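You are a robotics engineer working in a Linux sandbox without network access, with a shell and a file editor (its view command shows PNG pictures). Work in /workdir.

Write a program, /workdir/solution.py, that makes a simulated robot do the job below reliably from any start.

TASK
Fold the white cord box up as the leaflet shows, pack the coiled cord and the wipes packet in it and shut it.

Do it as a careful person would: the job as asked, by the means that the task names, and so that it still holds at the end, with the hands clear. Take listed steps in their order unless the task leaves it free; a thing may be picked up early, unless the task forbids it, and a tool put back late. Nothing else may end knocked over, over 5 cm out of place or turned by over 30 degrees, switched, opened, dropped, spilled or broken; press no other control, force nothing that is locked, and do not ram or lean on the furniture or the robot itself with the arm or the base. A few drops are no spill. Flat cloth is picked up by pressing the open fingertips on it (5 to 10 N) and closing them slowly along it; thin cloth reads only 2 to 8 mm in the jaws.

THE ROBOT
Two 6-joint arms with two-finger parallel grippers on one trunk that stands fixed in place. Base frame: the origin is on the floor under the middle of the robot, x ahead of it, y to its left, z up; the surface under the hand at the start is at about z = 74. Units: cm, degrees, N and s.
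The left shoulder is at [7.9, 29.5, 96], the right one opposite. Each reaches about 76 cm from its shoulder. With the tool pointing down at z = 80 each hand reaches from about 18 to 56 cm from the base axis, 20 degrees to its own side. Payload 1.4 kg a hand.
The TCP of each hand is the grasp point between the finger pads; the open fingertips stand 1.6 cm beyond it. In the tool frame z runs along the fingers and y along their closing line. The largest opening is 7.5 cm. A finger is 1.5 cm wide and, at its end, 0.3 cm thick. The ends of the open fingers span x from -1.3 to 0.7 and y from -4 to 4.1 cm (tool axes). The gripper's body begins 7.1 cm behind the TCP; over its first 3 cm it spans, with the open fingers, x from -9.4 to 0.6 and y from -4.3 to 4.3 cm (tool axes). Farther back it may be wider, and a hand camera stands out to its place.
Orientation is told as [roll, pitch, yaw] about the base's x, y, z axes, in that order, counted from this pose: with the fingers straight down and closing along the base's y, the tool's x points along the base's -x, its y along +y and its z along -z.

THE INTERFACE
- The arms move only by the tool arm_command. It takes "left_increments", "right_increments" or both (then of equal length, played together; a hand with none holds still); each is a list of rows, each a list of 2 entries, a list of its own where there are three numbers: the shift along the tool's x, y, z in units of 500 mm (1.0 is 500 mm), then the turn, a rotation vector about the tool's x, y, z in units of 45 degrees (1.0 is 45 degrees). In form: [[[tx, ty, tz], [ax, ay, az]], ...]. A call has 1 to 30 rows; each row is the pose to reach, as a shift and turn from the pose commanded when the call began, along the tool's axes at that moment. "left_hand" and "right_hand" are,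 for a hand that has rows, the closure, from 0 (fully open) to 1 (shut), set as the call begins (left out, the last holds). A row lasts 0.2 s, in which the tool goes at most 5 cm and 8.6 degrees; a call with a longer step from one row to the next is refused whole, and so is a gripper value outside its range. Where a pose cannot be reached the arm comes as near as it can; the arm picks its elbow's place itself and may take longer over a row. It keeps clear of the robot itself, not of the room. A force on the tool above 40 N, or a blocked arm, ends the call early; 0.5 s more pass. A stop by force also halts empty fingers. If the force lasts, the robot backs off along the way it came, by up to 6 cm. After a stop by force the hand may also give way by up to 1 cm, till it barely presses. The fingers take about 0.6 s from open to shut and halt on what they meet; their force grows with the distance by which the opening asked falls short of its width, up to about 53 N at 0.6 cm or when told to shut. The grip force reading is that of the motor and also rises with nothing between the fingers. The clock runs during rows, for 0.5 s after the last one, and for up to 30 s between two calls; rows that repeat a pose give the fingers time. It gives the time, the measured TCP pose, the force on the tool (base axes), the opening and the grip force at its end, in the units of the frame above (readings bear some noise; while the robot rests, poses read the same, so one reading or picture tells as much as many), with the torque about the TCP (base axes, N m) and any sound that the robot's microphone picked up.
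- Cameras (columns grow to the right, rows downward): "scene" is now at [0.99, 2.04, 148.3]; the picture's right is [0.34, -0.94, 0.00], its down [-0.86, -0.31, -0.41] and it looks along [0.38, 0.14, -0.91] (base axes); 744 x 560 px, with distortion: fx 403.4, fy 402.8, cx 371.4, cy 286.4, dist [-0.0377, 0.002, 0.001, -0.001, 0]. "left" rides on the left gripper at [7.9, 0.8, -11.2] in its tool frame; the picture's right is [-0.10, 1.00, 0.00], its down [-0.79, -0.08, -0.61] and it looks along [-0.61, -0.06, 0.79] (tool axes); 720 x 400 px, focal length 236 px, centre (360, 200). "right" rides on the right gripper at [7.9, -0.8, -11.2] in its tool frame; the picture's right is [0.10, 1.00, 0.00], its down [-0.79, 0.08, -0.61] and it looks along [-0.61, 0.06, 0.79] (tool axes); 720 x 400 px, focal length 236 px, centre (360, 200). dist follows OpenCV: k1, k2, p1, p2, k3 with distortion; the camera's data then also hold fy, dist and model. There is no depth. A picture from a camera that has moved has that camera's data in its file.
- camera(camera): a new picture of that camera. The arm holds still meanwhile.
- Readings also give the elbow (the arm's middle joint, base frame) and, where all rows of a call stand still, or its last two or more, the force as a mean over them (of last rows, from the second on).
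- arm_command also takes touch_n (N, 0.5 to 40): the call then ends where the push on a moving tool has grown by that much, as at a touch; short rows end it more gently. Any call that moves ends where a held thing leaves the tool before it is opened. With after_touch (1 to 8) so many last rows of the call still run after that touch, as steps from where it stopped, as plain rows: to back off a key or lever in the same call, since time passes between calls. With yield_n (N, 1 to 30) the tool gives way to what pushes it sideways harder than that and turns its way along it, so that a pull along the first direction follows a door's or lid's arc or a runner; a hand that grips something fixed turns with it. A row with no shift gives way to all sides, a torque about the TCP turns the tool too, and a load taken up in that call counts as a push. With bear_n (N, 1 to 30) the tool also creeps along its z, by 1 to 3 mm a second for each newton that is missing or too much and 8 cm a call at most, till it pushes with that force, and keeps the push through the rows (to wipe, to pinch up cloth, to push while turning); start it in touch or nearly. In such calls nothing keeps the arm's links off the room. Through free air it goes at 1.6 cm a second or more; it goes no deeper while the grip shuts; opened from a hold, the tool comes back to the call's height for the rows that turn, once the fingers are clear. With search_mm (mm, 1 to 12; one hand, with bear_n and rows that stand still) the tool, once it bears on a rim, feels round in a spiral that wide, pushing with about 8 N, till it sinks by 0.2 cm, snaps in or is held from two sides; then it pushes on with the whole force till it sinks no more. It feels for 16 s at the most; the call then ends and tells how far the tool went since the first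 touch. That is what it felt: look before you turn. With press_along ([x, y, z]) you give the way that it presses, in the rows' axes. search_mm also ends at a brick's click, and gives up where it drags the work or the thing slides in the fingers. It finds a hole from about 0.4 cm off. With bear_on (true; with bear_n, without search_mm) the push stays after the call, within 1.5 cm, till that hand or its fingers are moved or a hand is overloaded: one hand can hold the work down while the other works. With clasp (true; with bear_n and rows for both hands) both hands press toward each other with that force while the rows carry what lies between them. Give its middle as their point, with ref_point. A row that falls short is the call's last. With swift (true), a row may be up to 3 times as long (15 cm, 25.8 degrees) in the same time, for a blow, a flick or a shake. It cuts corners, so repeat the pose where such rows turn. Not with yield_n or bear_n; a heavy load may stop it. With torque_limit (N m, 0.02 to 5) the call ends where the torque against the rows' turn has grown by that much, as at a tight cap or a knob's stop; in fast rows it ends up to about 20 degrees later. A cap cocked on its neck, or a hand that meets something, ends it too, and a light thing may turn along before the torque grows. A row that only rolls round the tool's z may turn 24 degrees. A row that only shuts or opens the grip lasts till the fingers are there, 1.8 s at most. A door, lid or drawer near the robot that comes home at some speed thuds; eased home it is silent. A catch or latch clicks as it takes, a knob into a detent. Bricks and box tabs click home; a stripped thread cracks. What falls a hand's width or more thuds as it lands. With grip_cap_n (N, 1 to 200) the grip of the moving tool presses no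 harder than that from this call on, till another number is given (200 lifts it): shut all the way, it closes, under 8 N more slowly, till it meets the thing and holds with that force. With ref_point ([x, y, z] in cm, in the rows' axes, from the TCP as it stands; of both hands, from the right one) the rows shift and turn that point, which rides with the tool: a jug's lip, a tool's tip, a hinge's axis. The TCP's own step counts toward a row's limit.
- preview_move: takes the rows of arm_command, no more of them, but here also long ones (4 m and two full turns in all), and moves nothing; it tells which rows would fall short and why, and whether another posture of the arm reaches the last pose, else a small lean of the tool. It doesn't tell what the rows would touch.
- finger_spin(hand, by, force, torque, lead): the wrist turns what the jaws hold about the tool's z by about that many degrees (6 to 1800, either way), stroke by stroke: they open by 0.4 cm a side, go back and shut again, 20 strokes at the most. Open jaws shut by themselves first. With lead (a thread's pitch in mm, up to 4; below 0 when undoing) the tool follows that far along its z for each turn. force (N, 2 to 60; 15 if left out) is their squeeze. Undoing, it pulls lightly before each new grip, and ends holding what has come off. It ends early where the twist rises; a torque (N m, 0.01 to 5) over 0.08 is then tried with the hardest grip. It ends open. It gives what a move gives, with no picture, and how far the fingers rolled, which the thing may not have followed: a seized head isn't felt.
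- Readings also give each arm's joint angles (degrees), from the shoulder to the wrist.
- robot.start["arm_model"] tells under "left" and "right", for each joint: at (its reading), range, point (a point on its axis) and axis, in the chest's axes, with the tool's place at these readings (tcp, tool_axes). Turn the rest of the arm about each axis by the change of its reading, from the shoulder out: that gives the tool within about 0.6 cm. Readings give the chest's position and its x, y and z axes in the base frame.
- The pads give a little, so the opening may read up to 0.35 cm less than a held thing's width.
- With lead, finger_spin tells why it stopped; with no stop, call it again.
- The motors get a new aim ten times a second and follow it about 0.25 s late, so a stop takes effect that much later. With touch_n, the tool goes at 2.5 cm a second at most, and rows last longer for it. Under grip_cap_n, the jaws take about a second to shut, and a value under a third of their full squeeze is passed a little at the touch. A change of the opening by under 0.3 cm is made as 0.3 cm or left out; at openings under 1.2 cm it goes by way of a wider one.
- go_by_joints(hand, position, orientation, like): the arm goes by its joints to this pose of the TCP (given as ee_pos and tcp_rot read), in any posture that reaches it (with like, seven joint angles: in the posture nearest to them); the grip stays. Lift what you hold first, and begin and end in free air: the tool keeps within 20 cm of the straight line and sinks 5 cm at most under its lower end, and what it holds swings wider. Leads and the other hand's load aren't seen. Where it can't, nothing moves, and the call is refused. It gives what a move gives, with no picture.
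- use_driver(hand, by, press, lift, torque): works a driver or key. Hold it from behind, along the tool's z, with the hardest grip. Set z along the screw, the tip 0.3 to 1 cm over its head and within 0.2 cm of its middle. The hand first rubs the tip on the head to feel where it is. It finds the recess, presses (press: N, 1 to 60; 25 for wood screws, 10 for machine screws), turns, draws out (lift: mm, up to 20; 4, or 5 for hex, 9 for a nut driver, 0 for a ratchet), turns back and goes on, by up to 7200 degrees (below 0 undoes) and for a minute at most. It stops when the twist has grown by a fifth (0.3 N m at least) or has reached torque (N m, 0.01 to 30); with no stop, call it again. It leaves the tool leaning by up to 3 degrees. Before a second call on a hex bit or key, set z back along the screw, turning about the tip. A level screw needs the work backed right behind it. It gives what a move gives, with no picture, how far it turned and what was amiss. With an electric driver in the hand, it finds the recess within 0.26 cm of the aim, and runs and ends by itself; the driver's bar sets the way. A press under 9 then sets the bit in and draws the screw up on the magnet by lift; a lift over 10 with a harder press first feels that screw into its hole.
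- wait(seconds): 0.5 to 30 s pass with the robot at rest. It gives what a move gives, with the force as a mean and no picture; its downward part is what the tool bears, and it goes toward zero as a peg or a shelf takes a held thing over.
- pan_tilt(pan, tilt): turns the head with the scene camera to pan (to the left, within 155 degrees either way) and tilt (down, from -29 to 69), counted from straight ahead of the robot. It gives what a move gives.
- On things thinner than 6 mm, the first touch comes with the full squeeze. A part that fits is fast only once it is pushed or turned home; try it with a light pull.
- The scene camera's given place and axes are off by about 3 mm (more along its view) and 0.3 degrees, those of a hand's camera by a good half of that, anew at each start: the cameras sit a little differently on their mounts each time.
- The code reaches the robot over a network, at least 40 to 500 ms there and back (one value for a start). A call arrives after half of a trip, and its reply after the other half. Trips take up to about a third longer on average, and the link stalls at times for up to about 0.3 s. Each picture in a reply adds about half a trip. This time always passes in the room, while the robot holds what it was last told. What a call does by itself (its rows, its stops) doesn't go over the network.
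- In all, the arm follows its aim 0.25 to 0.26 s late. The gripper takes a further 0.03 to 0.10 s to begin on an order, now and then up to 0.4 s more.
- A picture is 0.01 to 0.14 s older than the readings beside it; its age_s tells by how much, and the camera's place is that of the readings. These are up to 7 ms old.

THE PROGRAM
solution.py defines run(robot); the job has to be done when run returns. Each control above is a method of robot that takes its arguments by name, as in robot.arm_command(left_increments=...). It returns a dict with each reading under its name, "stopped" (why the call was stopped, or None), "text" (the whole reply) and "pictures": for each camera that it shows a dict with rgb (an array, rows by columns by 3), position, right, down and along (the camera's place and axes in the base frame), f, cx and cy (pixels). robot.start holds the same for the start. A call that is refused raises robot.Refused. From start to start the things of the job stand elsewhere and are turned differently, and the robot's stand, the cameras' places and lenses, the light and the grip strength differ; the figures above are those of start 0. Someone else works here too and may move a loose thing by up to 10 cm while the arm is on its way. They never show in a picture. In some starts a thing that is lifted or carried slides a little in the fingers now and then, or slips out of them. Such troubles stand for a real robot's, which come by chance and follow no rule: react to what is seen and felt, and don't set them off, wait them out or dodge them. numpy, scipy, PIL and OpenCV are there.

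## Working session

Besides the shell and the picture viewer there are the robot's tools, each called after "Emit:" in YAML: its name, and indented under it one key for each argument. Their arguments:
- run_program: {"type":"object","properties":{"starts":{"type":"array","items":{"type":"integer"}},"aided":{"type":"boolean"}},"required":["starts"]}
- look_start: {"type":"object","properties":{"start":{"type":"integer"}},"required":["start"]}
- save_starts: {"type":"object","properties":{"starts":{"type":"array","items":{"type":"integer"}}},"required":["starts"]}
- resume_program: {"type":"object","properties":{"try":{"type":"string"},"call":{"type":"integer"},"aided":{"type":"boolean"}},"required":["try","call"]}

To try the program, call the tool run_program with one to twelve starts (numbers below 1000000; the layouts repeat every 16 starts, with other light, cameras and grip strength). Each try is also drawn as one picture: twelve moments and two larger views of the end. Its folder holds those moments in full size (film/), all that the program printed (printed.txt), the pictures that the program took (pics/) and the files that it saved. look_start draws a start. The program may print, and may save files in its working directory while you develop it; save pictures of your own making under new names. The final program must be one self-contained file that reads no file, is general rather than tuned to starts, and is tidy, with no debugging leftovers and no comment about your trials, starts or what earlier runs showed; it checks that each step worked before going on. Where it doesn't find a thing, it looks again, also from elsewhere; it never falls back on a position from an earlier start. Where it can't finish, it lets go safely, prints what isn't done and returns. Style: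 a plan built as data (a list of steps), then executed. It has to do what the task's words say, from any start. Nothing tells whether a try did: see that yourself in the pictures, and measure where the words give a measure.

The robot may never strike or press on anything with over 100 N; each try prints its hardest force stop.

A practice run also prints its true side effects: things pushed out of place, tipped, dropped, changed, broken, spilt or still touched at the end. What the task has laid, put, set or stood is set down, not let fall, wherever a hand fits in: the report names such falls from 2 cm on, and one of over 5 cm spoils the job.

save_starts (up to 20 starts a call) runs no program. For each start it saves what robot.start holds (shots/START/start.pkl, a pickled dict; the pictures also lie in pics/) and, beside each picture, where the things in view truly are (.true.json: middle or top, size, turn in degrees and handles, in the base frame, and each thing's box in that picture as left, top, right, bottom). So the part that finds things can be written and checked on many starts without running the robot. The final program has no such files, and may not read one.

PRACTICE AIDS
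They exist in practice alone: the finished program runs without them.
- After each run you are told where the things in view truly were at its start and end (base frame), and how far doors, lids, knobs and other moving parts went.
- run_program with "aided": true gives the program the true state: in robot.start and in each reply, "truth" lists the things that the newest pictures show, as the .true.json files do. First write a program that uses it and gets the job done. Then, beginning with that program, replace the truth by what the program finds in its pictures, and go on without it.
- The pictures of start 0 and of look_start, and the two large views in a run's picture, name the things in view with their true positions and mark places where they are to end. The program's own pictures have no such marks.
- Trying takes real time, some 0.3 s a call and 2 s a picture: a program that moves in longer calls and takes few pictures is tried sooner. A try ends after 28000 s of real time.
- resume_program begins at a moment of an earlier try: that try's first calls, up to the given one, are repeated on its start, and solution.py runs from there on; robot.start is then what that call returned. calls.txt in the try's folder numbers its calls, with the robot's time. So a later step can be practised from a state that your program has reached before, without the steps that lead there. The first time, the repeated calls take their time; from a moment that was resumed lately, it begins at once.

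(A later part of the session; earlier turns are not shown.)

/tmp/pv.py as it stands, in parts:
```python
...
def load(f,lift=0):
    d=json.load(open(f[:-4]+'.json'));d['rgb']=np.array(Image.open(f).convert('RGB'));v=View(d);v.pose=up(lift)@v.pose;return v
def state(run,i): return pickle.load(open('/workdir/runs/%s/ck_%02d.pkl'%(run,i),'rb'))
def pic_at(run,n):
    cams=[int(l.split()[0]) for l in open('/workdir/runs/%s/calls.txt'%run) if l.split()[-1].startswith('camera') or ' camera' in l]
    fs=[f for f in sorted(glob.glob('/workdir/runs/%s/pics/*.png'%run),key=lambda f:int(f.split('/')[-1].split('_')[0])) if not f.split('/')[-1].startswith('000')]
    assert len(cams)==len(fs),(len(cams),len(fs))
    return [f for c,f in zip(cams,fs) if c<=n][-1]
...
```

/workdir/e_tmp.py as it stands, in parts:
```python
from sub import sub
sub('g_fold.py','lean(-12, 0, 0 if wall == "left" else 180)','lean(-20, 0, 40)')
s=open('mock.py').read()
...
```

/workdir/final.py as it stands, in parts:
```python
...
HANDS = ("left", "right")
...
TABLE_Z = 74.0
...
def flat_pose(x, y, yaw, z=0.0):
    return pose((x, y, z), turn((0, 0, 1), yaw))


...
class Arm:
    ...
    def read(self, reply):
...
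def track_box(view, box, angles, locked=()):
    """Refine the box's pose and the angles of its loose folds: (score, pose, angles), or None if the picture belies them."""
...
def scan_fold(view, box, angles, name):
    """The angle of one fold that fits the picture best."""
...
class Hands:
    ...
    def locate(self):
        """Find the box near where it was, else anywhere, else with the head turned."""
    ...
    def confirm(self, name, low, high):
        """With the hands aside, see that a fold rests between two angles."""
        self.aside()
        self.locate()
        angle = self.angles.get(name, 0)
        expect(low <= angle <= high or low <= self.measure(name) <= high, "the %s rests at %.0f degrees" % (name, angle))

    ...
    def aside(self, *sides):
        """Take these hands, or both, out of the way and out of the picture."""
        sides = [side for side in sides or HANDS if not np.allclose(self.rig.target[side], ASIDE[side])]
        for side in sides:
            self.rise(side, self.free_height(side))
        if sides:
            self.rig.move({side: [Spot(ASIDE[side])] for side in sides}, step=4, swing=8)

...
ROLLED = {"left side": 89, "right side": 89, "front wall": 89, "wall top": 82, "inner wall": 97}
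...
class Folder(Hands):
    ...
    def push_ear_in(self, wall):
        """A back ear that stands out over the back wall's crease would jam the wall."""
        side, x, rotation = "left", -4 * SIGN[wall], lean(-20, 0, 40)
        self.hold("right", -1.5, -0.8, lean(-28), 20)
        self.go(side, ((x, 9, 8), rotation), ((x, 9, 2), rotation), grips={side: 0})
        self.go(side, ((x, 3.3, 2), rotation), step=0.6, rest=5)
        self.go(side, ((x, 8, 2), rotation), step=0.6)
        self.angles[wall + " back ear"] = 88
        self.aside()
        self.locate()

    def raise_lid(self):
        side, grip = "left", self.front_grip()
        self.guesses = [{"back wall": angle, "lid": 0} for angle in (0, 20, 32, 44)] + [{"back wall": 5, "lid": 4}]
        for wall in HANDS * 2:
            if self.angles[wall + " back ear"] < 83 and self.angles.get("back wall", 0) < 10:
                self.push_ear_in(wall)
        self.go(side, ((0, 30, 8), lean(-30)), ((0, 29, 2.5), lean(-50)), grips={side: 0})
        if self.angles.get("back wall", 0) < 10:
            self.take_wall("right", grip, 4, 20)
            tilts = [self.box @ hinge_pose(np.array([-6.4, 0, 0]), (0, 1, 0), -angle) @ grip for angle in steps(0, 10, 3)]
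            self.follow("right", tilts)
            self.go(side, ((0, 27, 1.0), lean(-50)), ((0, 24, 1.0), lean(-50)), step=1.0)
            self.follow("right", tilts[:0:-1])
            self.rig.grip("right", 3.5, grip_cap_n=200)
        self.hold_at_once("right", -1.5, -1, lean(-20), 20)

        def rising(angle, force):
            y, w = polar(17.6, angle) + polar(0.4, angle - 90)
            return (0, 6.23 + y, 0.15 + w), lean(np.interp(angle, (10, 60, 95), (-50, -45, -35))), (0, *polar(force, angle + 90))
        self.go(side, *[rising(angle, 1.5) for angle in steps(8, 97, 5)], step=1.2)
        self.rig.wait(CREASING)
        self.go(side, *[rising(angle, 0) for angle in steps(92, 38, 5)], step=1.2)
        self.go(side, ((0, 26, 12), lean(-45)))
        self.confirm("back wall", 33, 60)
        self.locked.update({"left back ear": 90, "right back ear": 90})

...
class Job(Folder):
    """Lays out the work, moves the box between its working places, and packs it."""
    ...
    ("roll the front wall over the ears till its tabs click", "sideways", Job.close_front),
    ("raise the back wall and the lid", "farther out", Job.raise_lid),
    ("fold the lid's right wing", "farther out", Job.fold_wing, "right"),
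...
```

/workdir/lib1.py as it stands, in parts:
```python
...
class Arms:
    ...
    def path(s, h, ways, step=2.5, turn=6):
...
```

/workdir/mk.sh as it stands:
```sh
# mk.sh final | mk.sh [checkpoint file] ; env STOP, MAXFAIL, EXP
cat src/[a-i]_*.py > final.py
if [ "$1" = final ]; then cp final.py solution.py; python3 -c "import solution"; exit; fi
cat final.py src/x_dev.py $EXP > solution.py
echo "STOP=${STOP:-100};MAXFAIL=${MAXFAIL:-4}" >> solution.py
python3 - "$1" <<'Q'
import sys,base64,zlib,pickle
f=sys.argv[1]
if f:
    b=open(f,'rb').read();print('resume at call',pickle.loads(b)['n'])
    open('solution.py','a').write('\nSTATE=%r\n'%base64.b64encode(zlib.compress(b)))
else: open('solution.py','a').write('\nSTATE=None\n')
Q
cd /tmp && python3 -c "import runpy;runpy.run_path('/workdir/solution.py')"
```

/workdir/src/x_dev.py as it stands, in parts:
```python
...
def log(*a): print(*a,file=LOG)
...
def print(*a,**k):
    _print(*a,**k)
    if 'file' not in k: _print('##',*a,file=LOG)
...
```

```bash
cd /workdir; grep -v "take_wall\|PREVIEW" runs/099_start500002/log.txt | sed 's/Ls89 Rs89 Lf90 Rf90 //g; s/ C(.*//' | cut -c1-180; ls runs/099_start500002/pics | grep png | tr '\n' ' '
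```

```text
==== step 12 raise the back wall and the lid call 521 t 751
522 LOC 43.6 -8.0 y97.5 Lb89 Rb88 F89 T82 I97 || Ls89 F90 T80 I99 | 43.1 -7.7 74.1 y97.7 t0
523 raise_lid:1279  l(-1.1 29.2 1.2) e(-1.1 0.2 -1.3) p(0 0 0) w0.00 | Ls89 Lb90 Rb72 | 43.1 -7.7 74.1 y97.6 t0
525 LOC 43.6 -8.0 y97.5 Lb89 Rb88 F89 T82 I97 || Ls89 Rs89 Rf90 Lb90 Rb72 F90 T80 I99 | 43.1 -7.7 74.1 y97.6 t0
534 raise_lid:1283  r(-0.4 6.5 1.9) e(-0.4 0.2 -0.1) p(0 0 0) w0.89 | Ls89 Rs89 Rf90 Lb90 Rb72 F90 T80 I100 | 43.4 -8.1 75.2 y97.1 t9
535 raise_lid:1284  l(-0.7 24.1 0.4) e(-0.7 0.1 -0.6) p(0 0 0) w0.00 | Ls89 Rs89 Rf90 Lb90 Rb72 F90 T80 I100 | 43.3 -8.1 75.2 y97.4 t10
536 raise_lid:1285  r(-0.0 5.9 2.2) e(-0.0 -0.2 0.2) p(0 0 0) w0.89 | Ls89 Rs89 Rf90 Lb90 Rb72 F90 T80 I100 D2 | 43.7 -7.5 74.9 y98.0 t3
537 raise_lid:1286  r(-0.1 6.0 2.2) e(-0.1 -0.0 0.2) p(0 0 0) w3.48 | Ls89 Rs89 Rf90 Lb90 Rb73 F90 T80 I99 D2 | 43.7 -7.7 74.5 y97.5 t3
538 bear_down:1041>rise>retreat:992  r(0.5 5.9 8.1) e(0.5 -0.1 0.1) p(0 0 0) w3.48 | Ls89 Rs89 Rf90 Lb90 Rb73 F90 T80 I99 D2 | 43.7 -7.8 74.5 y97.8 t3
539 raise_lid:1287>hold_at_once>bear_down:1042  r(-2.0 -0.9 2.0) e(-0.5 0.1 0.0) p(0 0 0) w0.00 | Ls89 Rs89 Rf90 Lb90 Rb73 F90 T80 I99 B2 D2 | 43.7 -7.8 74.5 y97.5 t3
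540 raise_lid:1287>hold_at_once>bear_down:1043  r(-1.6 -0.8 0.0) e(-0.1 0.2 -0.3) p(0 0 -20) w0.00 | Ls89 Rs89 Rf90 Lb90 Rb73 F90 T80 I99 B5 D5 | 43.7 -7.9 74.1 y97.7 t0
541 LOC 44.2 -8.2 y97.9 Lb87 Rb88 F89 T82 I97 B5 D4 || Ls89 Rs89 Rf90 Lb90 Rb73 F90 T80 I99 B5 D5 | 43.7 -7.9 74.1 y97.7 t0
543 raise_lid:1292  l(-0.2 9.5 17.2) e(-0.2 5.0 -0.5) p(0 -1 -0) w0.00 | Ls89 Rs89 Rf90 Lb90 Rb73 F90 T80 I99 D29 | 43.7 -7.9 74.1 y97.7 t0
545 raise_lid:1292  l(-0.3 3.6 17.3) e(-0.3 -0.9 -0.3) p(0 -1 -0) w0.00 | Ls89 Rs89 Rf90 Lb90 Rb73 F90 T80 I99 D29 | 43.7 -7.9 74.1 y97.7 t0
WAIT Ls89 Rs89 Rf90 Lb90 Rb73 F90 T80 I99 D29 | 43.7 -7.9 74.1 y97.7 t0
549 raise_lid:1294  l(-0.4 20.4 9.7) e(-0.4 0.0 -1.0) p(0 0 0) w0.00 | Ls89 Rs89 Rf90 Lb90 Rb73 F90 T80 I99 D29 | 43.7 -7.9 74.1 y97.7 t0
551 raise_lid:1295  l(0.1 25.7 11.3) e(0.1 -0.3 -0.7) p(0 0 0) w0.00 | Ls89 Rs89 Rf90 Lb90 Rb73 F90 T80 I99 D29 | 43.7 -7.9 74.1 y97.7 t0
552 rise:997>retreat>ease:985  r(-2.1 -1.3 0.4) e(-0.1 -0.1 0.1) p(0 0 0) w0.00 | Ls89 Rs89 Rf90 Lb90 Rb73 F90 T80 I99 D29 | 43.7 -7.9 74.1 y97.7 t0
553 aside:1017>rise>retreat:992  r(-1.7 -1.4 7.8) e(0.3 -0.1 -0.2) p(0 0 0) w0.00 | Ls89 Rs89 Rf90 Lb90 Rb73 F90 T80 I99 D29 | 43.7 -7.9 74.1 y97.7 t0
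554 raise_lid:1296>confirm>aside:1019  l(-8.2 44.6 24.0) e(-0.0 -0.1 -0.3) p(0 0 0) w0.00 r(-17.1 24.6 24.5) e(0.7 -0.0 0.2) p(0 0 0) w0.00 | Ls89 F90 T80 I99 | 43.7 -7.9 74.1 y97.
555 LOC 44.2 -8.1 y97.7 Lb89 Rb88 F89 T82 I97 B-3 D33 || Ls89 F90 T80 I99 | 43.7 -7.9 74.1 y97.4 t0
## Could not raise the back wall and the lid: the back wall rests at -3 degrees.
556 let_go:1708>aside:1019  l(-8.2 44.5 24.0) e(0.1 -0.1 -0.3) p(0 0 0) w0.00 r(-17.6 24.8 24.7) e(0.1 0.1 0.3) p(0 0 0) w0.00 | Ls89 F90 T80 I99 | 43.7 -7.9 74.1 y97.4 t0
==== end 12 False Ls89 F90 T80 I99 | 43.7 -7.9 74.1 y97.4 t0
##   at call 558 Ls89 F90 T80 I99 | 43.7 -7.9 74.1 y97.4 t0
==== step 12 raise the back wall and the lid call 558 t 840
559 LOC 44.2 -8.1 y97.9 Lb88 Rb73 F89 T82 I97 B-0 D30 || Ls89 F90 T80 I99 | 43.7 -7.9 74.1 y97.4 t0
560 push_ear_in:1265>hold>approach:1023  r(-1.6 -1.0 7.8) e(-0.1 -0.2 -0.2) p(0 0 0) w0.00 | Ls89 Rs89 Rf90 Lb90 Rb73 F90 T80 I99 D29 | 43.7 -7.9 74.1 y97.7 t0
561 LOC 44.2 -8.1 y98.2 Lb88 Rb72 F89 T82 I97 B2 D29 || Ls89 Rs89 Rf90 Lb90 Rb73 F90 T80 I99 D29 | 43.7 -7.9 74.1 y97.7 t0
562 hold:1032>hold_at_once>bear_down:1042  r(-2.0 -1.0 2.0) e(-0.5 -0.2 0.0) p(0 0 0) w0.00 | Ls89 Rs89 Rf90 Lb90 Rb73 F90 T80 I99 D29 | 43.7 -7.9 74.1 y97.7 t0
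563 hold:1032>hold_at_once>bear_down:1043  r(-1.7 -0.8 0.0) e(-0.2 0.0 -0.3) p(0 0 -20) w0.00 | Ls89 Rs89 Rf90 Lb90 Rb73 F90 T80 I99 D29 | 43.7 -7.9 74.1 y97.9 t0
564 LOC 44.2 -8.1 y98.4 Lb88 Rb72 F89 T82 I97 B3 D27 || Ls89 Rs89 Rf90 Lb90 Rb73 F90 T80 I99 D29 | 43.7 -7.9 74.1 y97.9 t0
566 raise_lid:1278>push_ear_in:1266  l(3.5 9.3 1.8) e(-0.5 0.3 -0.2) p(0 0 0) w0.00 | Ls89 Rs89 Rf90 Lb90 Rb73 F90 T80 I99 D29 | 43.7 -7.9 74.1 y97.9 t0
568 raise_lid:1278>push_ear_in:1267  l(4.0 3.3 2.1) e(-0.0 0.0 0.1) p(0 0 0) w0.00 | Ls89 Rs89 Rf90 Lb90 Rb120 F90 T80 I99 D29 | 43.7 -7.9 74.1 y97.9 t0
570 raise_lid:1278>push_ear_in:1268  l(3.9 8.2 1.5) e(-0.1 0.2 -0.5) p(0 0 0) w0.00 | Ls89 Rs89 Rf90 Lb90 Rb90 F90 T80 I99 D29 | 43.7 -7.9 74.1 y97.9 t0
572 aside:1017>rise>retreat:992  l(4.5 7.8 8.1) e(0.5 -0.2 0.1) p(0 0 0) w0.00 | Ls89 Rs89 Rf90 Lb90 Rb90 F90 T80 I99 D29 | 43.7 -7.9 74.1 y97.9 t0
573 rise:997>retreat>ease:985  r(-1.6 -1.1 0.4) e(-0.1 -0.3 0.1) p(0 0 0) w0.00 | Ls89 Rs89 Rf90 Lb90 Rb90 F90 T80 I99 D29 | 43.7 -7.9 74.1 y97.9 t0
574 aside:1017>rise>retreat:992  r(-1.3 -1.1 7.9) e(0.2 -0.3 -0.1) p(0 0 0) w0.00 | Ls89 Rs89 Rf90 Lb90 Rb90 F90 T80 I99 D29 | 43.7 -7.9 74.1 y97.9 t0
575 raise_lid:1278>push_ear_in>aside:1019  l(-7.5 44.4 24.4) e(0.3 -0.3 0.0) p(0 0 0) w0.00 r(-17.9 24.7 24.7) e(0.0 0.2 0.4) p(0 0 0) w0.00 | Ls89 F90 T80 I99 | 43.7 -7.9 74.1 y97
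576 LOC 44.2 -8.1 y97.7 Lb89 Rb89 F89 T82 I97 B-3 D33 || Ls89 F90 T80 I99 | 43.7 -7.9 74.1 y97.4 t0
577 raise_lid:1279  l(-0.4 29.5 2.0) e(-0.4 0.5 -0.5) p(0 0 0) w0.00 | Ls89 Lb90 Rb90 D29 | 43.7 -7.9 74.1 y98.0 t0
579 LOC 44.2 -8.1 y97.6 Lb89 Rb89 F89 T82 I97 B-3 D33 || Ls89 Rs89 Rf90 Lb90 Rb90 F90 T80 I99 D29 | 43.7 -7.9 74.1 y97.8 t0
586 raise_lid:1283  r(0.1 6.5 2.4) e(0.1 0.2 0.3) p(0 0 0) w0.89 | Ls89 Rs89 Rf90 Lb90 Rb90 F90 T81 I100 D29 | 43.9 -8.1 75.2 y96.9 t10
587 raise_lid:1284  l(-0.4 24.0 0.9) e(-0.4 -0.0 -0.1) p(0 0 0) w0.00 | Ls89 Rs89 Rf90 Lb90 Rb90 F90 T81 I100 D29 | 43.8 -8.1 75.2 y97.3 t10
588 raise_lid:1285  r(0.0 5.9 2.2) e(0.0 -0.1 0.2) p(0 0 0) w0.89 | Ls89 Rs89 Rf90 Lb90 Rb90 F90 T81 I100 D29 | 43.7 -7.8 74.5 y98.1 t3
589 raise_lid:1286  r(-0.1 6.0 2.1) e(-0.1 -0.0 0.1) p(0 0 0) w3.51 | Ls89 Rs89 Rf90 Lb90 Rb90 F90 T80 I99 D27 | 43.7 -7.8 74.2 y97.5 t0
590 bear_down:1041>rise>retreat:992  r(0.6 5.9 8.1) e(0.6 -0.1 0.1) p(0 0 0) w3.51 | Ls89 Rs89 Rf90 Lb90 Rb90 F90 T80 I99 D27 | 43.7 -7.8 74.2 y97.5 t0
591 raise_lid:1287>hold_at_once>bear_down:1042  r(-2.2 -0.8 1.8) e(-0.7 0.2 -0.2) p(0 0 0) w0.00 | Ls89 Rs89 Rf90 Lb90 Rb90 F90 T80 I99 D27 | 43.7 -7.8 74.2 y97.6 t0
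592 raise_lid:1287>hold_at_once>bear_down:1043  r(-1.7 -0.9 0.0) e(-0.2 0.1 -0.3) p(0 0 -20) w0.00 | Ls89 Rs89 Rf90 Lb90 Rb90 F90 T80 I99 D27 | 43.7 -7.8 74.1 y97.6 t0
593 LOC 44.2 -8.1 y97.7 Lb89 Rb89 F89 T82 I97 B-3 D30 || Ls89 Rs89 Rf90 Lb90 Rb90 F90 T80 I99 D27 | 43.7 -7.8 74.1 y97.6 t0
595 raise_lid:1292  l(0.1 9.7 17.8) e(0.1 5.3 0.1) p(0 -1 -0) w0.00 | Ls89 Rs89 Rf90 Lb90 Rb90 F90 T80 I99 D30 | 43.7 -7.8 74.1 y97.6 t0
597 raise_lid:1292  l(-0.2 3.8 18.0) e(-0.2 -0.7 0.4) p(0 -1 -0) w0.00 | Ls89 Rs89 Rf90 Lb90 Rb90 F90 T80 I99 D30 | 43.7 -7.8 74.1 y97.6 t0
WAIT Ls89 Rs89 Rf90 Lb90 Rb90 F90 T80 I99 D30 | 43.7 -7.8 74.1 y97.6 t0
601 raise_lid:1294  l(-0.1 20.6 10.3) e(-0.1 0.2 -0.3) p(0 0 0) w0.00 | Ls89 Rs89 Rf90 Lb90 Rb90 F90 T80 I99 D30 | 43.7 -7.8 74.1 y97.6 t0
603 raise_lid:1295  l(0.5 25.9 12.0) e(0.5 -0.1 0.0) p(0 0 0) w0.00 | Ls89 Rs89 Rf90 Lb90 Rb90 F90 T80 I99 D30 | 43.7 -7.8 74.1 y97.6 t0
604 rise:997>retreat>ease:985  r(-1.6 -1.1 0.4) e(-0.1 -0.1 0.1) p(0 0 0) w0.00 | Ls89 Rs89 Rf90 Lb90 Rb90 F90 T80 I99 D30 | 43.7 -7.8 74.1 y97.6 t0
605 aside:1017>rise>retreat:992  r(-1.2 -1.1 7.8) e(0.3 -0.2 -0.2) p(0 0 0) w0.00 | Ls89 Rs89 Rf90 Lb90 Rb90 F90 T80 I99 D30 | 43.7 -7.8 74.1 y97.6 t0
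606 raise_lid:1296>confirm>aside:1019  l(-8.2 44.7 24.6) e(0.0 0.1 0.3) p(0 0 0) w0.00 r(-17.2 24.7 24.5) e(0.5 -0.1 0.2) p(0 0 0) w0.00 | Ls89 F90 T80 I99 | 43.7 -7.8 74.1 y97.4 t
607 LOC 44.2 -8.0 y97.8 Lb89 Rb90 F89 T82 I97 B-3 D33 || Ls89 F90 T80 I99 | 43.7 -7.8 74.1 y97.4 t0
## Could not raise the back wall and the lid: the back wall rests at -3 degrees.
608 let_go:1708>aside:1019  l(-8.1 44.5 24.2) e(0.1 -0.1 -0.1) p(0 0 0) w0.00 r(-17.8 24.8 24.3) e(-0.1 0.0 -0.0) p(0 0 0) w0.00 | Ls89 F90 T80 I99 | 43.7 -7.8 74.1 y97.4 t0
==== end 12 False Ls89 F90 T80 I99 | 43.7 -7.8 74.1 y97.4 t0
##   at call 610 Ls89 F90 T80 I99 | 43.7 -7.8 74.1 y97.4 t0
## calls 610 Ls89 F90 T80 I99 | 43.7 -7.8 74.1 y97.4 t0
573_scene.png 574_scene.png 577_scene.png 593_scene.png 598_scene.png 607_scene.png 611_scene.png 613_scene.png 616_scene.png 628_scene.png 631_scene.png 645_scene.png 650_scene.png 659_scene.png 
```

```bash
cd /workdir && cp final_v3.py solution.py; cat /tmp/pv.py; grep -n "def scene_view" -A16 src/e_rig.py; sed -n 36,57p src/d_see.py; ls runs/091_start54/pics | head -8; cat runs/091_start54/pics/004_scene.json | head -c 900
```

```text
import json,glob,pickle,sys
from PIL import Image
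exec(open('/workdir/final.py').read())
np.set_printoptions(precision=2,suppress=True)
def load(f,lift=0):
    d=json.load(open(f[:-4]+'.json'));d['rgb']=np.array(Image.open(f).convert('RGB'));v=View(d);v.pose=up(lift)@v.pose;return v
def state(run,i): return pickle.load(open('/workdir/runs/%s/ck_%02d.pkl'%(run,i),'rb'))
def pic_at(run,n):
    cams=[int(l.split()[0]) for l in open('/workdir/runs/%s/calls.txt'%run) if l.split()[-1].startswith('camera') or ' camera' in l]
    fs=[f for f in sorted(glob.glob('/workdir/runs/%s/pics/*.png'%run),key=lambda f:int(f.split('/')[-1].split('_')[0])) if not f.split('/')[-1].startswith('000')]
    assert len(cams)==len(fs),(len(cams),len(fs))
    return [f for c,f in zip(cams,fs) if c<=n][-1]
def mkjob(st):
    job=Job.__new__(Job);job.__dict__.update(st['job']);job.view=None
    job.table=Table.__new__(Table);job.table.__dict__.update(st['table'])
    rig=job.rig=Rig.__new__(Rig);rig.__dict__.update(st['rig']);rig.arms={}
    for s,d in st['arms'].items():
        rig.arms[s]=Arm.__new__(Arm);rig.arms[s].__dict__.update(d)
    return job
159:    def scene_view(self, head):
160-        if head != self.head:
161-            self.take(self.robot.pan_tilt(pan=head[0], tilt=head[1]))
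162-            self.wait(0.5)
163-            self.head = head
164-        view = View(self.listen(self.robot.camera(camera="scene"))["pictures"]["scene"])
165-        view.pose = up(self.camera_lift) @ view.pose
166-        return view
167-
168-    def hand_view(self, side):
169-        self.wait(0.5)
170-        arm, view = self.arms[side], View(self.listen(self.robot.camera(camera=side))["pictures"][side])
171-        view.pose = arm.true_pose() @ arm.camera_shift @ inverse(arm.reading) @ view.pose
172-        return view
173-
174-    def sight(self, side, box, angles):
175-        """Learn where a hand really is from its picture of the card. Tells if the picture served."""
    """A picture, its camera, and what its pixels look like beside the brown of the mat."""

    def __init__(self, picture):
        axes = np.array([picture["right"], picture["down"], picture["along"]], float).T
        self.pose = pose(picture["position"], Rotation.from_matrix(axes).as_matrix())
        self.focal = np.array([picture["f"], picture.get("fy", picture["f"])], float)
        self.centre = np.array([picture["cx"], picture["cy"]], float)
        self.dist = np.array(picture.get("dist", np.zeros(5)), float)
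        image = np.asarray(picture["rgb"], np.float32) + 2
        smooth = cv2.GaussianBlur(image, (0, 0), 0.8)
        self.size = np.array(image.shape[1::-1])
        brown = self.find_brown(smooth)
        self.grey = (image[..., 1:] / brown[1:]).mean(axis=2)
        red, green, blue = (smooth / brown).transpose(2, 0, 1)
        bright, cold, greenish = (red + green + blue) / 3, np.log(blue / red), np.log(green / red)
        self.mat = (cold < 0.18) & (bright > 0.25) & (bright < 1.55)
        self.white = (cold > 0.15) & (cold < 0.6) & (bright > 1.1)
        self.dark = (cold > 0.3) & (cold < 0.6) & (bright > 0.5) & (bright < 1.1)
        self.teal = (greenish > 0.55) & (cold - greenish < 0.33) & (green > 0.6)
        self.blue = (cold > 0.8) & (cold - greenish > 0.42) & (blue > 0.6)
        self.bluish = (cold > 0.62) & (cold - greenish > 0.33) & (blue > 0.6)

000_left.json
000_left.png
000_right.json
000_right.png
000_scene.json
000_scene.png
004_scene.json
004_scene.png
{"position": [2.05, 0.33, 148.95], "right": [0.0509, -0.9987, 0.0], "down": [-0.8652, -0.0441, -0.4995], "along": [0.4989, 0.0254, -0.8663], "f": 335.5, "cx": 371.4, "cy": 286.4, "fy": 334.9, "dist": [-0.0377, 0.002, 0.001, -0.001, 0], "model": "radial", "age_s": 0.019}
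```

```bash
cd /workdir && cat > /tmp/ears.py <<'E'
exec(open('/tmp/pv.py').read())
import os
rows=[]
for f in sorted(glob.glob('/workdir/runs/*/log.txt')):
    run=f.split('/')[-2]
    if run<'064' or run[:3] in('075','076','098','099'): continue
    t=open(f).read()
    m=re.search(r'==== step \d+ raise the back wall.*?(?:==== end \d+ (\w+)|\Z)',t,re.S)
    if not m: continue
    pre=m.group(0).split('push_ear_in')[0].split('raise_lid')[0]
    L=[l for l in pre.split('\n') if ' LOC ' in l]; tr=re.findall(r'\|.*Lb(\d+) Rb(\d+)',pre)
    if not L or not tr: continue
    n,_,x,y,yaw=L[-1].split()[:5]
    try: p=pic_at(run,int(n)); lift=state(run,12)['rig']['camera_lift']
    except Exception as e: print(run,'skip',str(e)[:40]); continue
    v=load(p,lift); lock={**ROLLED,'left front ear':90,'right front ear':90}
    r=track_box(v,flat_pose(float(x),float(y),float(yaw[1:]),TABLE_Z),{**lock,'left back ear':88,'right back ear':88},lock)
    if r is None: print(run,'none');continue
    _,box,ang=r
    s=[scan_fold(v,box,ang,w+' back ear') for w in('left','right')]
    print(run,'true',tr[-1],'tracked %.0f %.0f'%(ang['left back ear'],ang['right back ear']),'scan',s)
v=load('/workdir/runs/096_start500002/pics/558_scene.png',-0.47)
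_,box,ang=track_box(v,flat_pose(43.6,-8,97.5,TABLE_Z),{**lock,'left back ear':88,'right back ear':88},lock)
print('FAILED ONE true 90 72 tracked',ang['left back ear'],ang['right back ear'],[scan_fold(v,box,ang,w+' back ear') for w in('left','right')])
E
time python3 /tmp/ears.py
```

```text
064_start0 true ('91', '88') tracked 89 86 scan [0.0, 88.0]
064_start6 true ('90', '83') tracked 89 80 scan [-4.0, 80.0]
064_start9 true ('88', '88') tracked 86 86 scan [2.0, 86.0]
066_start1 true ('91', '87') tracked 89 83 scan [2.0, 82.0]
066_start10 true ('88', '88') tracked 86 86 scan [2.0, 86.0]
066_start11 true ('90', '88') tracked 88 85 scan [0.0, 86.0]
066_start12 true ('91', '86') tracked 89 84 scan [2.0, 84.0]
066_start13 true ('91', '88') tracked 90 85 scan [2.0, 84.0]
066_start15 true ('91', '80') tracked 90 79 scan [2.0, 80.0]
066_start3 true ('91', '90') tracked 89 86 scan [2.0, 86.0]
066_start8 true ('90', '81') tracked 89 80 scan [2.0, 80.0]
073_start16 true ('91', '80') tracked 89 76 scan [2.0, 78.0]
073_start17 true ('91', '88') tracked 89 86 scan [2.0, 86.0]
073_start20 true ('91', '78') tracked 89 77 scan [0.0, 76.0]
073_start21 true ('90', '88') tracked 89 86 scan [2.0, 86.0]
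073_start22 true ('91', '88') tracked 89 86 scan [2.0, 82.0]
073_start23 true ('90', '86') tracked 88 84 scan [2.0, 82.0]
073_start25 true ('90', '86') tracked 88 84 scan [0.0, 82.0]
073_start27 true ('91', '81') tracked 90 79 scan [0.0, 80.0]
073_start28 true ('90', '88') tracked 89 86 scan [0.0, 86.0]
073_start31 true ('91', '86') tracked 89 85 scan [2.0, 82.0]
073_start46 true ('91', '81') tracked 89 80 scan [2.0, 80.0]
078_start32 true ('91', '91') tracked 89 90 scan [0.0, 90.0]
078_start33 true ('89', '91') tracked 87 89 scan [0.0, 88.0]
078_start34 true ('90', '86') tracked 89 85 scan [0.0, 86.0]
078_start35 true ('91', '89') tracked 89 88 scan [90.0, 88.0]
078_start36 true ('91', '90') tracked 89 89 scan [2.0, 88.0]
078_start38 true ('91', '90') tracked 89 88 scan [2.0, 88.0]
078_start39 true ('91', '90') tracked 89 88 scan [0.0, 70.0]
078_start40 true ('88', '91') tracked 86 89 scan [0.0, 90.0]
078_start41 true ('91', '91') tracked 89 89 scan [0.0, 88.0]
078_start43 true ('90', '88') tracked 88 86 scan [0.0, 86.0]
086_start44 true ('91', '89') tracked 89 87 scan [0.0, 86.0]
086_start45 true ('90', '82') tracked 89 81 scan [0.0, 80.0]
086_start47 true ('90', '86') tracked 88 85 scan [0.0, 82.0]
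086_start48 true ('91', '89') tracked 88 88 scan [0.0, 88.0]
086_start49 true ('91', '91') tracked 89 89 scan [2.0, 88.0]
086_start51 true ('91', '91') tracked 89 89 scan [2.0, 88.0]
086_start53 true ('91', '90') tracked 89 87 scan [2.0, 88.0]
086_start56 true ('90', '91') tracked 88 89 scan [0.0, 90.0]
086_start58 true ('91', '88') tracked 90 86 scan [2.0, 86.0]
087_start50 skip (80, 13)
088_start54 true ('91', '89') tracked 89 87 scan [0.0, 86.0]
088_start55 true ('91', '88') tracked 90 86 scan [0.0, 86.0]
088_start57 true ('90', '91') tracked 88 89 scan [0.0, 90.0]
088_start59 true ('91', '89') tracked 88 86 scan [0.0, 86.0]
088_start60 true ('91', '89') tracked 89 87 scan [0.0, 86.0]
088_start61 true ('91', '89') tracked 89 88 scan [0.0, 88.0]
088_start62 true ('91', '88') tracked 89 86 scan [2.0, 86.0]
088_start63 true ('92', '87') tracked 90 86 scan [0.0, 86.0]
088_start64 true ('91', '89') tracked 89 88 scan [0.0, 88.0]
088_start65 true ('92', '92') tracked 90 90 scan [0.0, 92.0]
088_start66 true ('92', '90') tracked 90 88 scan [0.0, 88.0]
088_start67 true ('92', '91') tracked 90 90 scan [0.0, 90.0]
091_start54 true ('91', '89') tracked 89 87 scan [2.0, 86.0]
091_start55 true ('91', '90') tracked 90 88 scan [2.0, 88.0]
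091_start61 true ('90', '86') tracked 88 84 scan [2.0, 84.0]
091_start68 true ('92', '90') tracked 90 88 scan [2.0, 88.0]
091_start69 true ('90', '90') tracked 88 87 scan [0.0, 88.0]
091_start70 true ('90', '86') tracked 88 85 scan [2.0, 86.0]
091_start71 true ('91', '88') tracked 88 86 scan [0.0, 86.0]
091_start72 true ('91', '91') tracked 89 90 scan [0.0, 90.0]
091_start73 true ('90', '87') tracked 88 86 scan [0.0, 86.0]
091_start74 true ('88', '76') tracked 86 75 scan [2.0, 102.0]
091_start75 true ('90', '88') tracked 88 87 scan [0.0, 86.0]
091_start76 true ('92', '89') tracked 90 87 scan [0.0, 88.0]
097_start500002 true ('91', '84') tracked 89 83 scan [2.0, 78.0]
FAILED ONE true 90 72 tracked 88.77893558891921 88.0 [0.0, 70.0]
real	0m17.606s
user	0m17.137s
sys	0m0.192s
```

```bash
cd /workdir && cat > /tmp/ed.py <<'E'
import sys
sys.path.insert(0,'/workdir'); from sub import sub
sub('g_fold.py','''        self.angles[wall + " back ear"] = 88
        self.aside()
        self.locate()
''','''        self.angles[wall + " back ear"] = 88
        self.confirm(wall + " back ear", 80, 102)
''')
sub('g_fold.py','''        for wall in HANDS * 2:
            if self.angles[wall + " back ear"] < 83''','''        for wall in HANDS:
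            if self.angles[wall + " back ear"] < 83''')
sub('i_plan.py','''    ("raise the back wall and the lid",''','''    ("push the right back ear clear of the back wall", "farther out", Job.push_ear_in, "right"),
    ("raise the back wall and the lid",''')
E
python3 /tmp/ed.py && STOP=100 MAXFAIL=4 bash mk.sh ck_096.pkl && diff final_v3.py final.py
```

```text
resume at call 521
1270,1271c1270
<         self.aside()
<         self.locate()
---
>         self.confirm(wall + " back ear", 80, 102)
1276c1275
<         for wall in HANDS * 2:
---
>         for wall in HANDS:
1730a1730
>     ("push the right back ear clear of the back wall", "farther out", Job.push_ear_in, "right"),
```

Emit:
resume_program:
  try: "096_start500002"
  call: 521
  aided: true

```text
start 500002: the program ran to its end; ended at 1238 s after 365 calls; force stops 1, the hardest at 40 N; side effects: none; picture: runs/100_start500002/film.png
truly, at the start (base frame, cm): white cord box middle [28.9, -1.9, 74.1], turned -56.0 degrees; coiled cord middle [34.3, 25.5, 74.8], turned -40.0 degrees; white cord box inside top [29.0, -1.8, 74.3], turned -56.0 degrees; wipes packet middle [48.9, -13.4, 74.8], turned -96.0 degrees; white cord box left back ear middle [30.1, 11.8, 74.1], turned to 0.0 degrees (shut 90.0, open 0.0); white cord box left lid wing middle [37.7, 15.6, 74.1], turned to 0.0 degrees (shut 90.0, open 0.0); orange patch cord middle [29.3, -41.0, 74.2]; blue patch cord middle [28.9, -50.4, 74.2]; white cord box left side middle [22.9, 7.1, 74.1], turned to 0.0 degrees (shut 90.0, open 0.0); white cord box back wall middle [36.1, 2.9, 74.1], turned to -0.0 degrees (shut 90.0, open 0.0); white cord box lid middle [42.8, 7.4, 74.1], turned to -0.0 degrees (shut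 90.0, open 0.0); blue plug middle [42.5, -48.0, 74.5], turned -90.0 degrees; orange plug middle [42.9, -43.4, 74.5], turned -90.0 degrees; orange plug middle [42.9, -38.6, 74.5], turned -90.0 degrees; blue plug middle [42.5, -52.8, 74.5], turned -90.0 degrees; white cord box lid flap middle [49.2, 11.6, 74.1], turned to 0.0 degrees (shut 90.0, open 0.0)
truly, at the end (base frame, cm): coiled cord middle [36.0, 4.1, 75.1], turned 162.0 degrees; white cord box inside top [33.4, 4.2, 74.3], turned 0.0 degrees; orange patch cord middle [29.3, -41.0, 74.2]; orange plug middle [42.9, -38.6, 74.5], turned -90.0 degrees; blue patch cord middle [28.9, -50.4, 74.2]; orange plug middle [42.9, -43.4, 74.5], turned -90.0 degrees; blue plug middle [42.5, -48.0, 74.5], turned -90.0 degrees; blue plug middle [42.5, -52.8, 74.5], turned -90.0 degrees; white cord box back wall middle [33.4, 10.4, 76.5], turned to 87.5 degrees (shut 90.0, open 0.0); teal plug middle [42.9, -57.4, 74.5], turned -90.0 degrees; white cord box lid middle [33.4, 4.7, 78.6], turned to 94.6 degrees (shut 90.0, open 0.0); light source middle [56.8, -51.0, 78.6], turned -90.0 degrees; white cord box left lid wing middle [25.4, 4.5, 76.9], turned to 88.5 degrees (shut 90.0, open 0.0); white cord box left side middle [25.0, 4.0, 76.5], turned to 89.6 degrees (shut 90.0, open 0.0); white cord box wall top middle [33.4, -2.0, 78.9], turned to 80.8 degrees (shut 90.0, open 0.0); white cord box front wall middle [33.4, -2.3, 76.5], turned to 89.5 degrees (shut 90.0, open 0.0)
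truly, parts that move: white cord box left back ear turns from 90 (shut) to 0 (open) degrees: 0 at the start, 0 to 90.6 on the way, 89.4 at the end; white cord box left lid wing turns from 90 (shut) to 0 (open) degrees: 0 at the start, 0 to 149.1 on the way, 88.5 at the end; white cord box left side turns from 90 (shut) to 0 (open) degrees: 0 at the start, 0 to 89.6 on the way, 89.6 at the end; white cord box back wall turns from 90 (shut) to 0 (open) degrees: -0 at the start, -0.4 to 90.5 on the way, 87.5 at the end; white cord box lid turns from 90 (shut) to 0 (open) degrees: -0 at the start, -5.8 to 94.6 on the way, 94.6 at the end; white cord box lid flap turns from 90 (shut) to 0 (open) degrees: 0 at the start, -15.5 to 109.5 on the way, 85.1 at the end; white cord box wall top turns from 90 (shut) to 0 (open) degrees: 80 at the start, 80 to 81.1 on the way, 80.8 at the end; white cord box front wall turns from 90 (shut) to 0 (open) degrees: 89.5 at the start, 89.5 to 89.8 on the way, 89.5 at the end
Could not raise the back wall and the lid: a move was cut short: stopped in row 6 (left hand): the force on the tool passed its limit at 40 N (the readings are from after the stop); the commanded pose is now the measured one.
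  at call 558 Ls89 F90 T80 I99 | 43.3 -7.8 74.2 y97.3 t0
The box is folded, packed and shut.
calls 886 Ls90 T81 B88 D95 Lw88 C(36.0 4.1 75.1 y162 t0) W(28.3 3.8 75.1 y-92 t0) None
```

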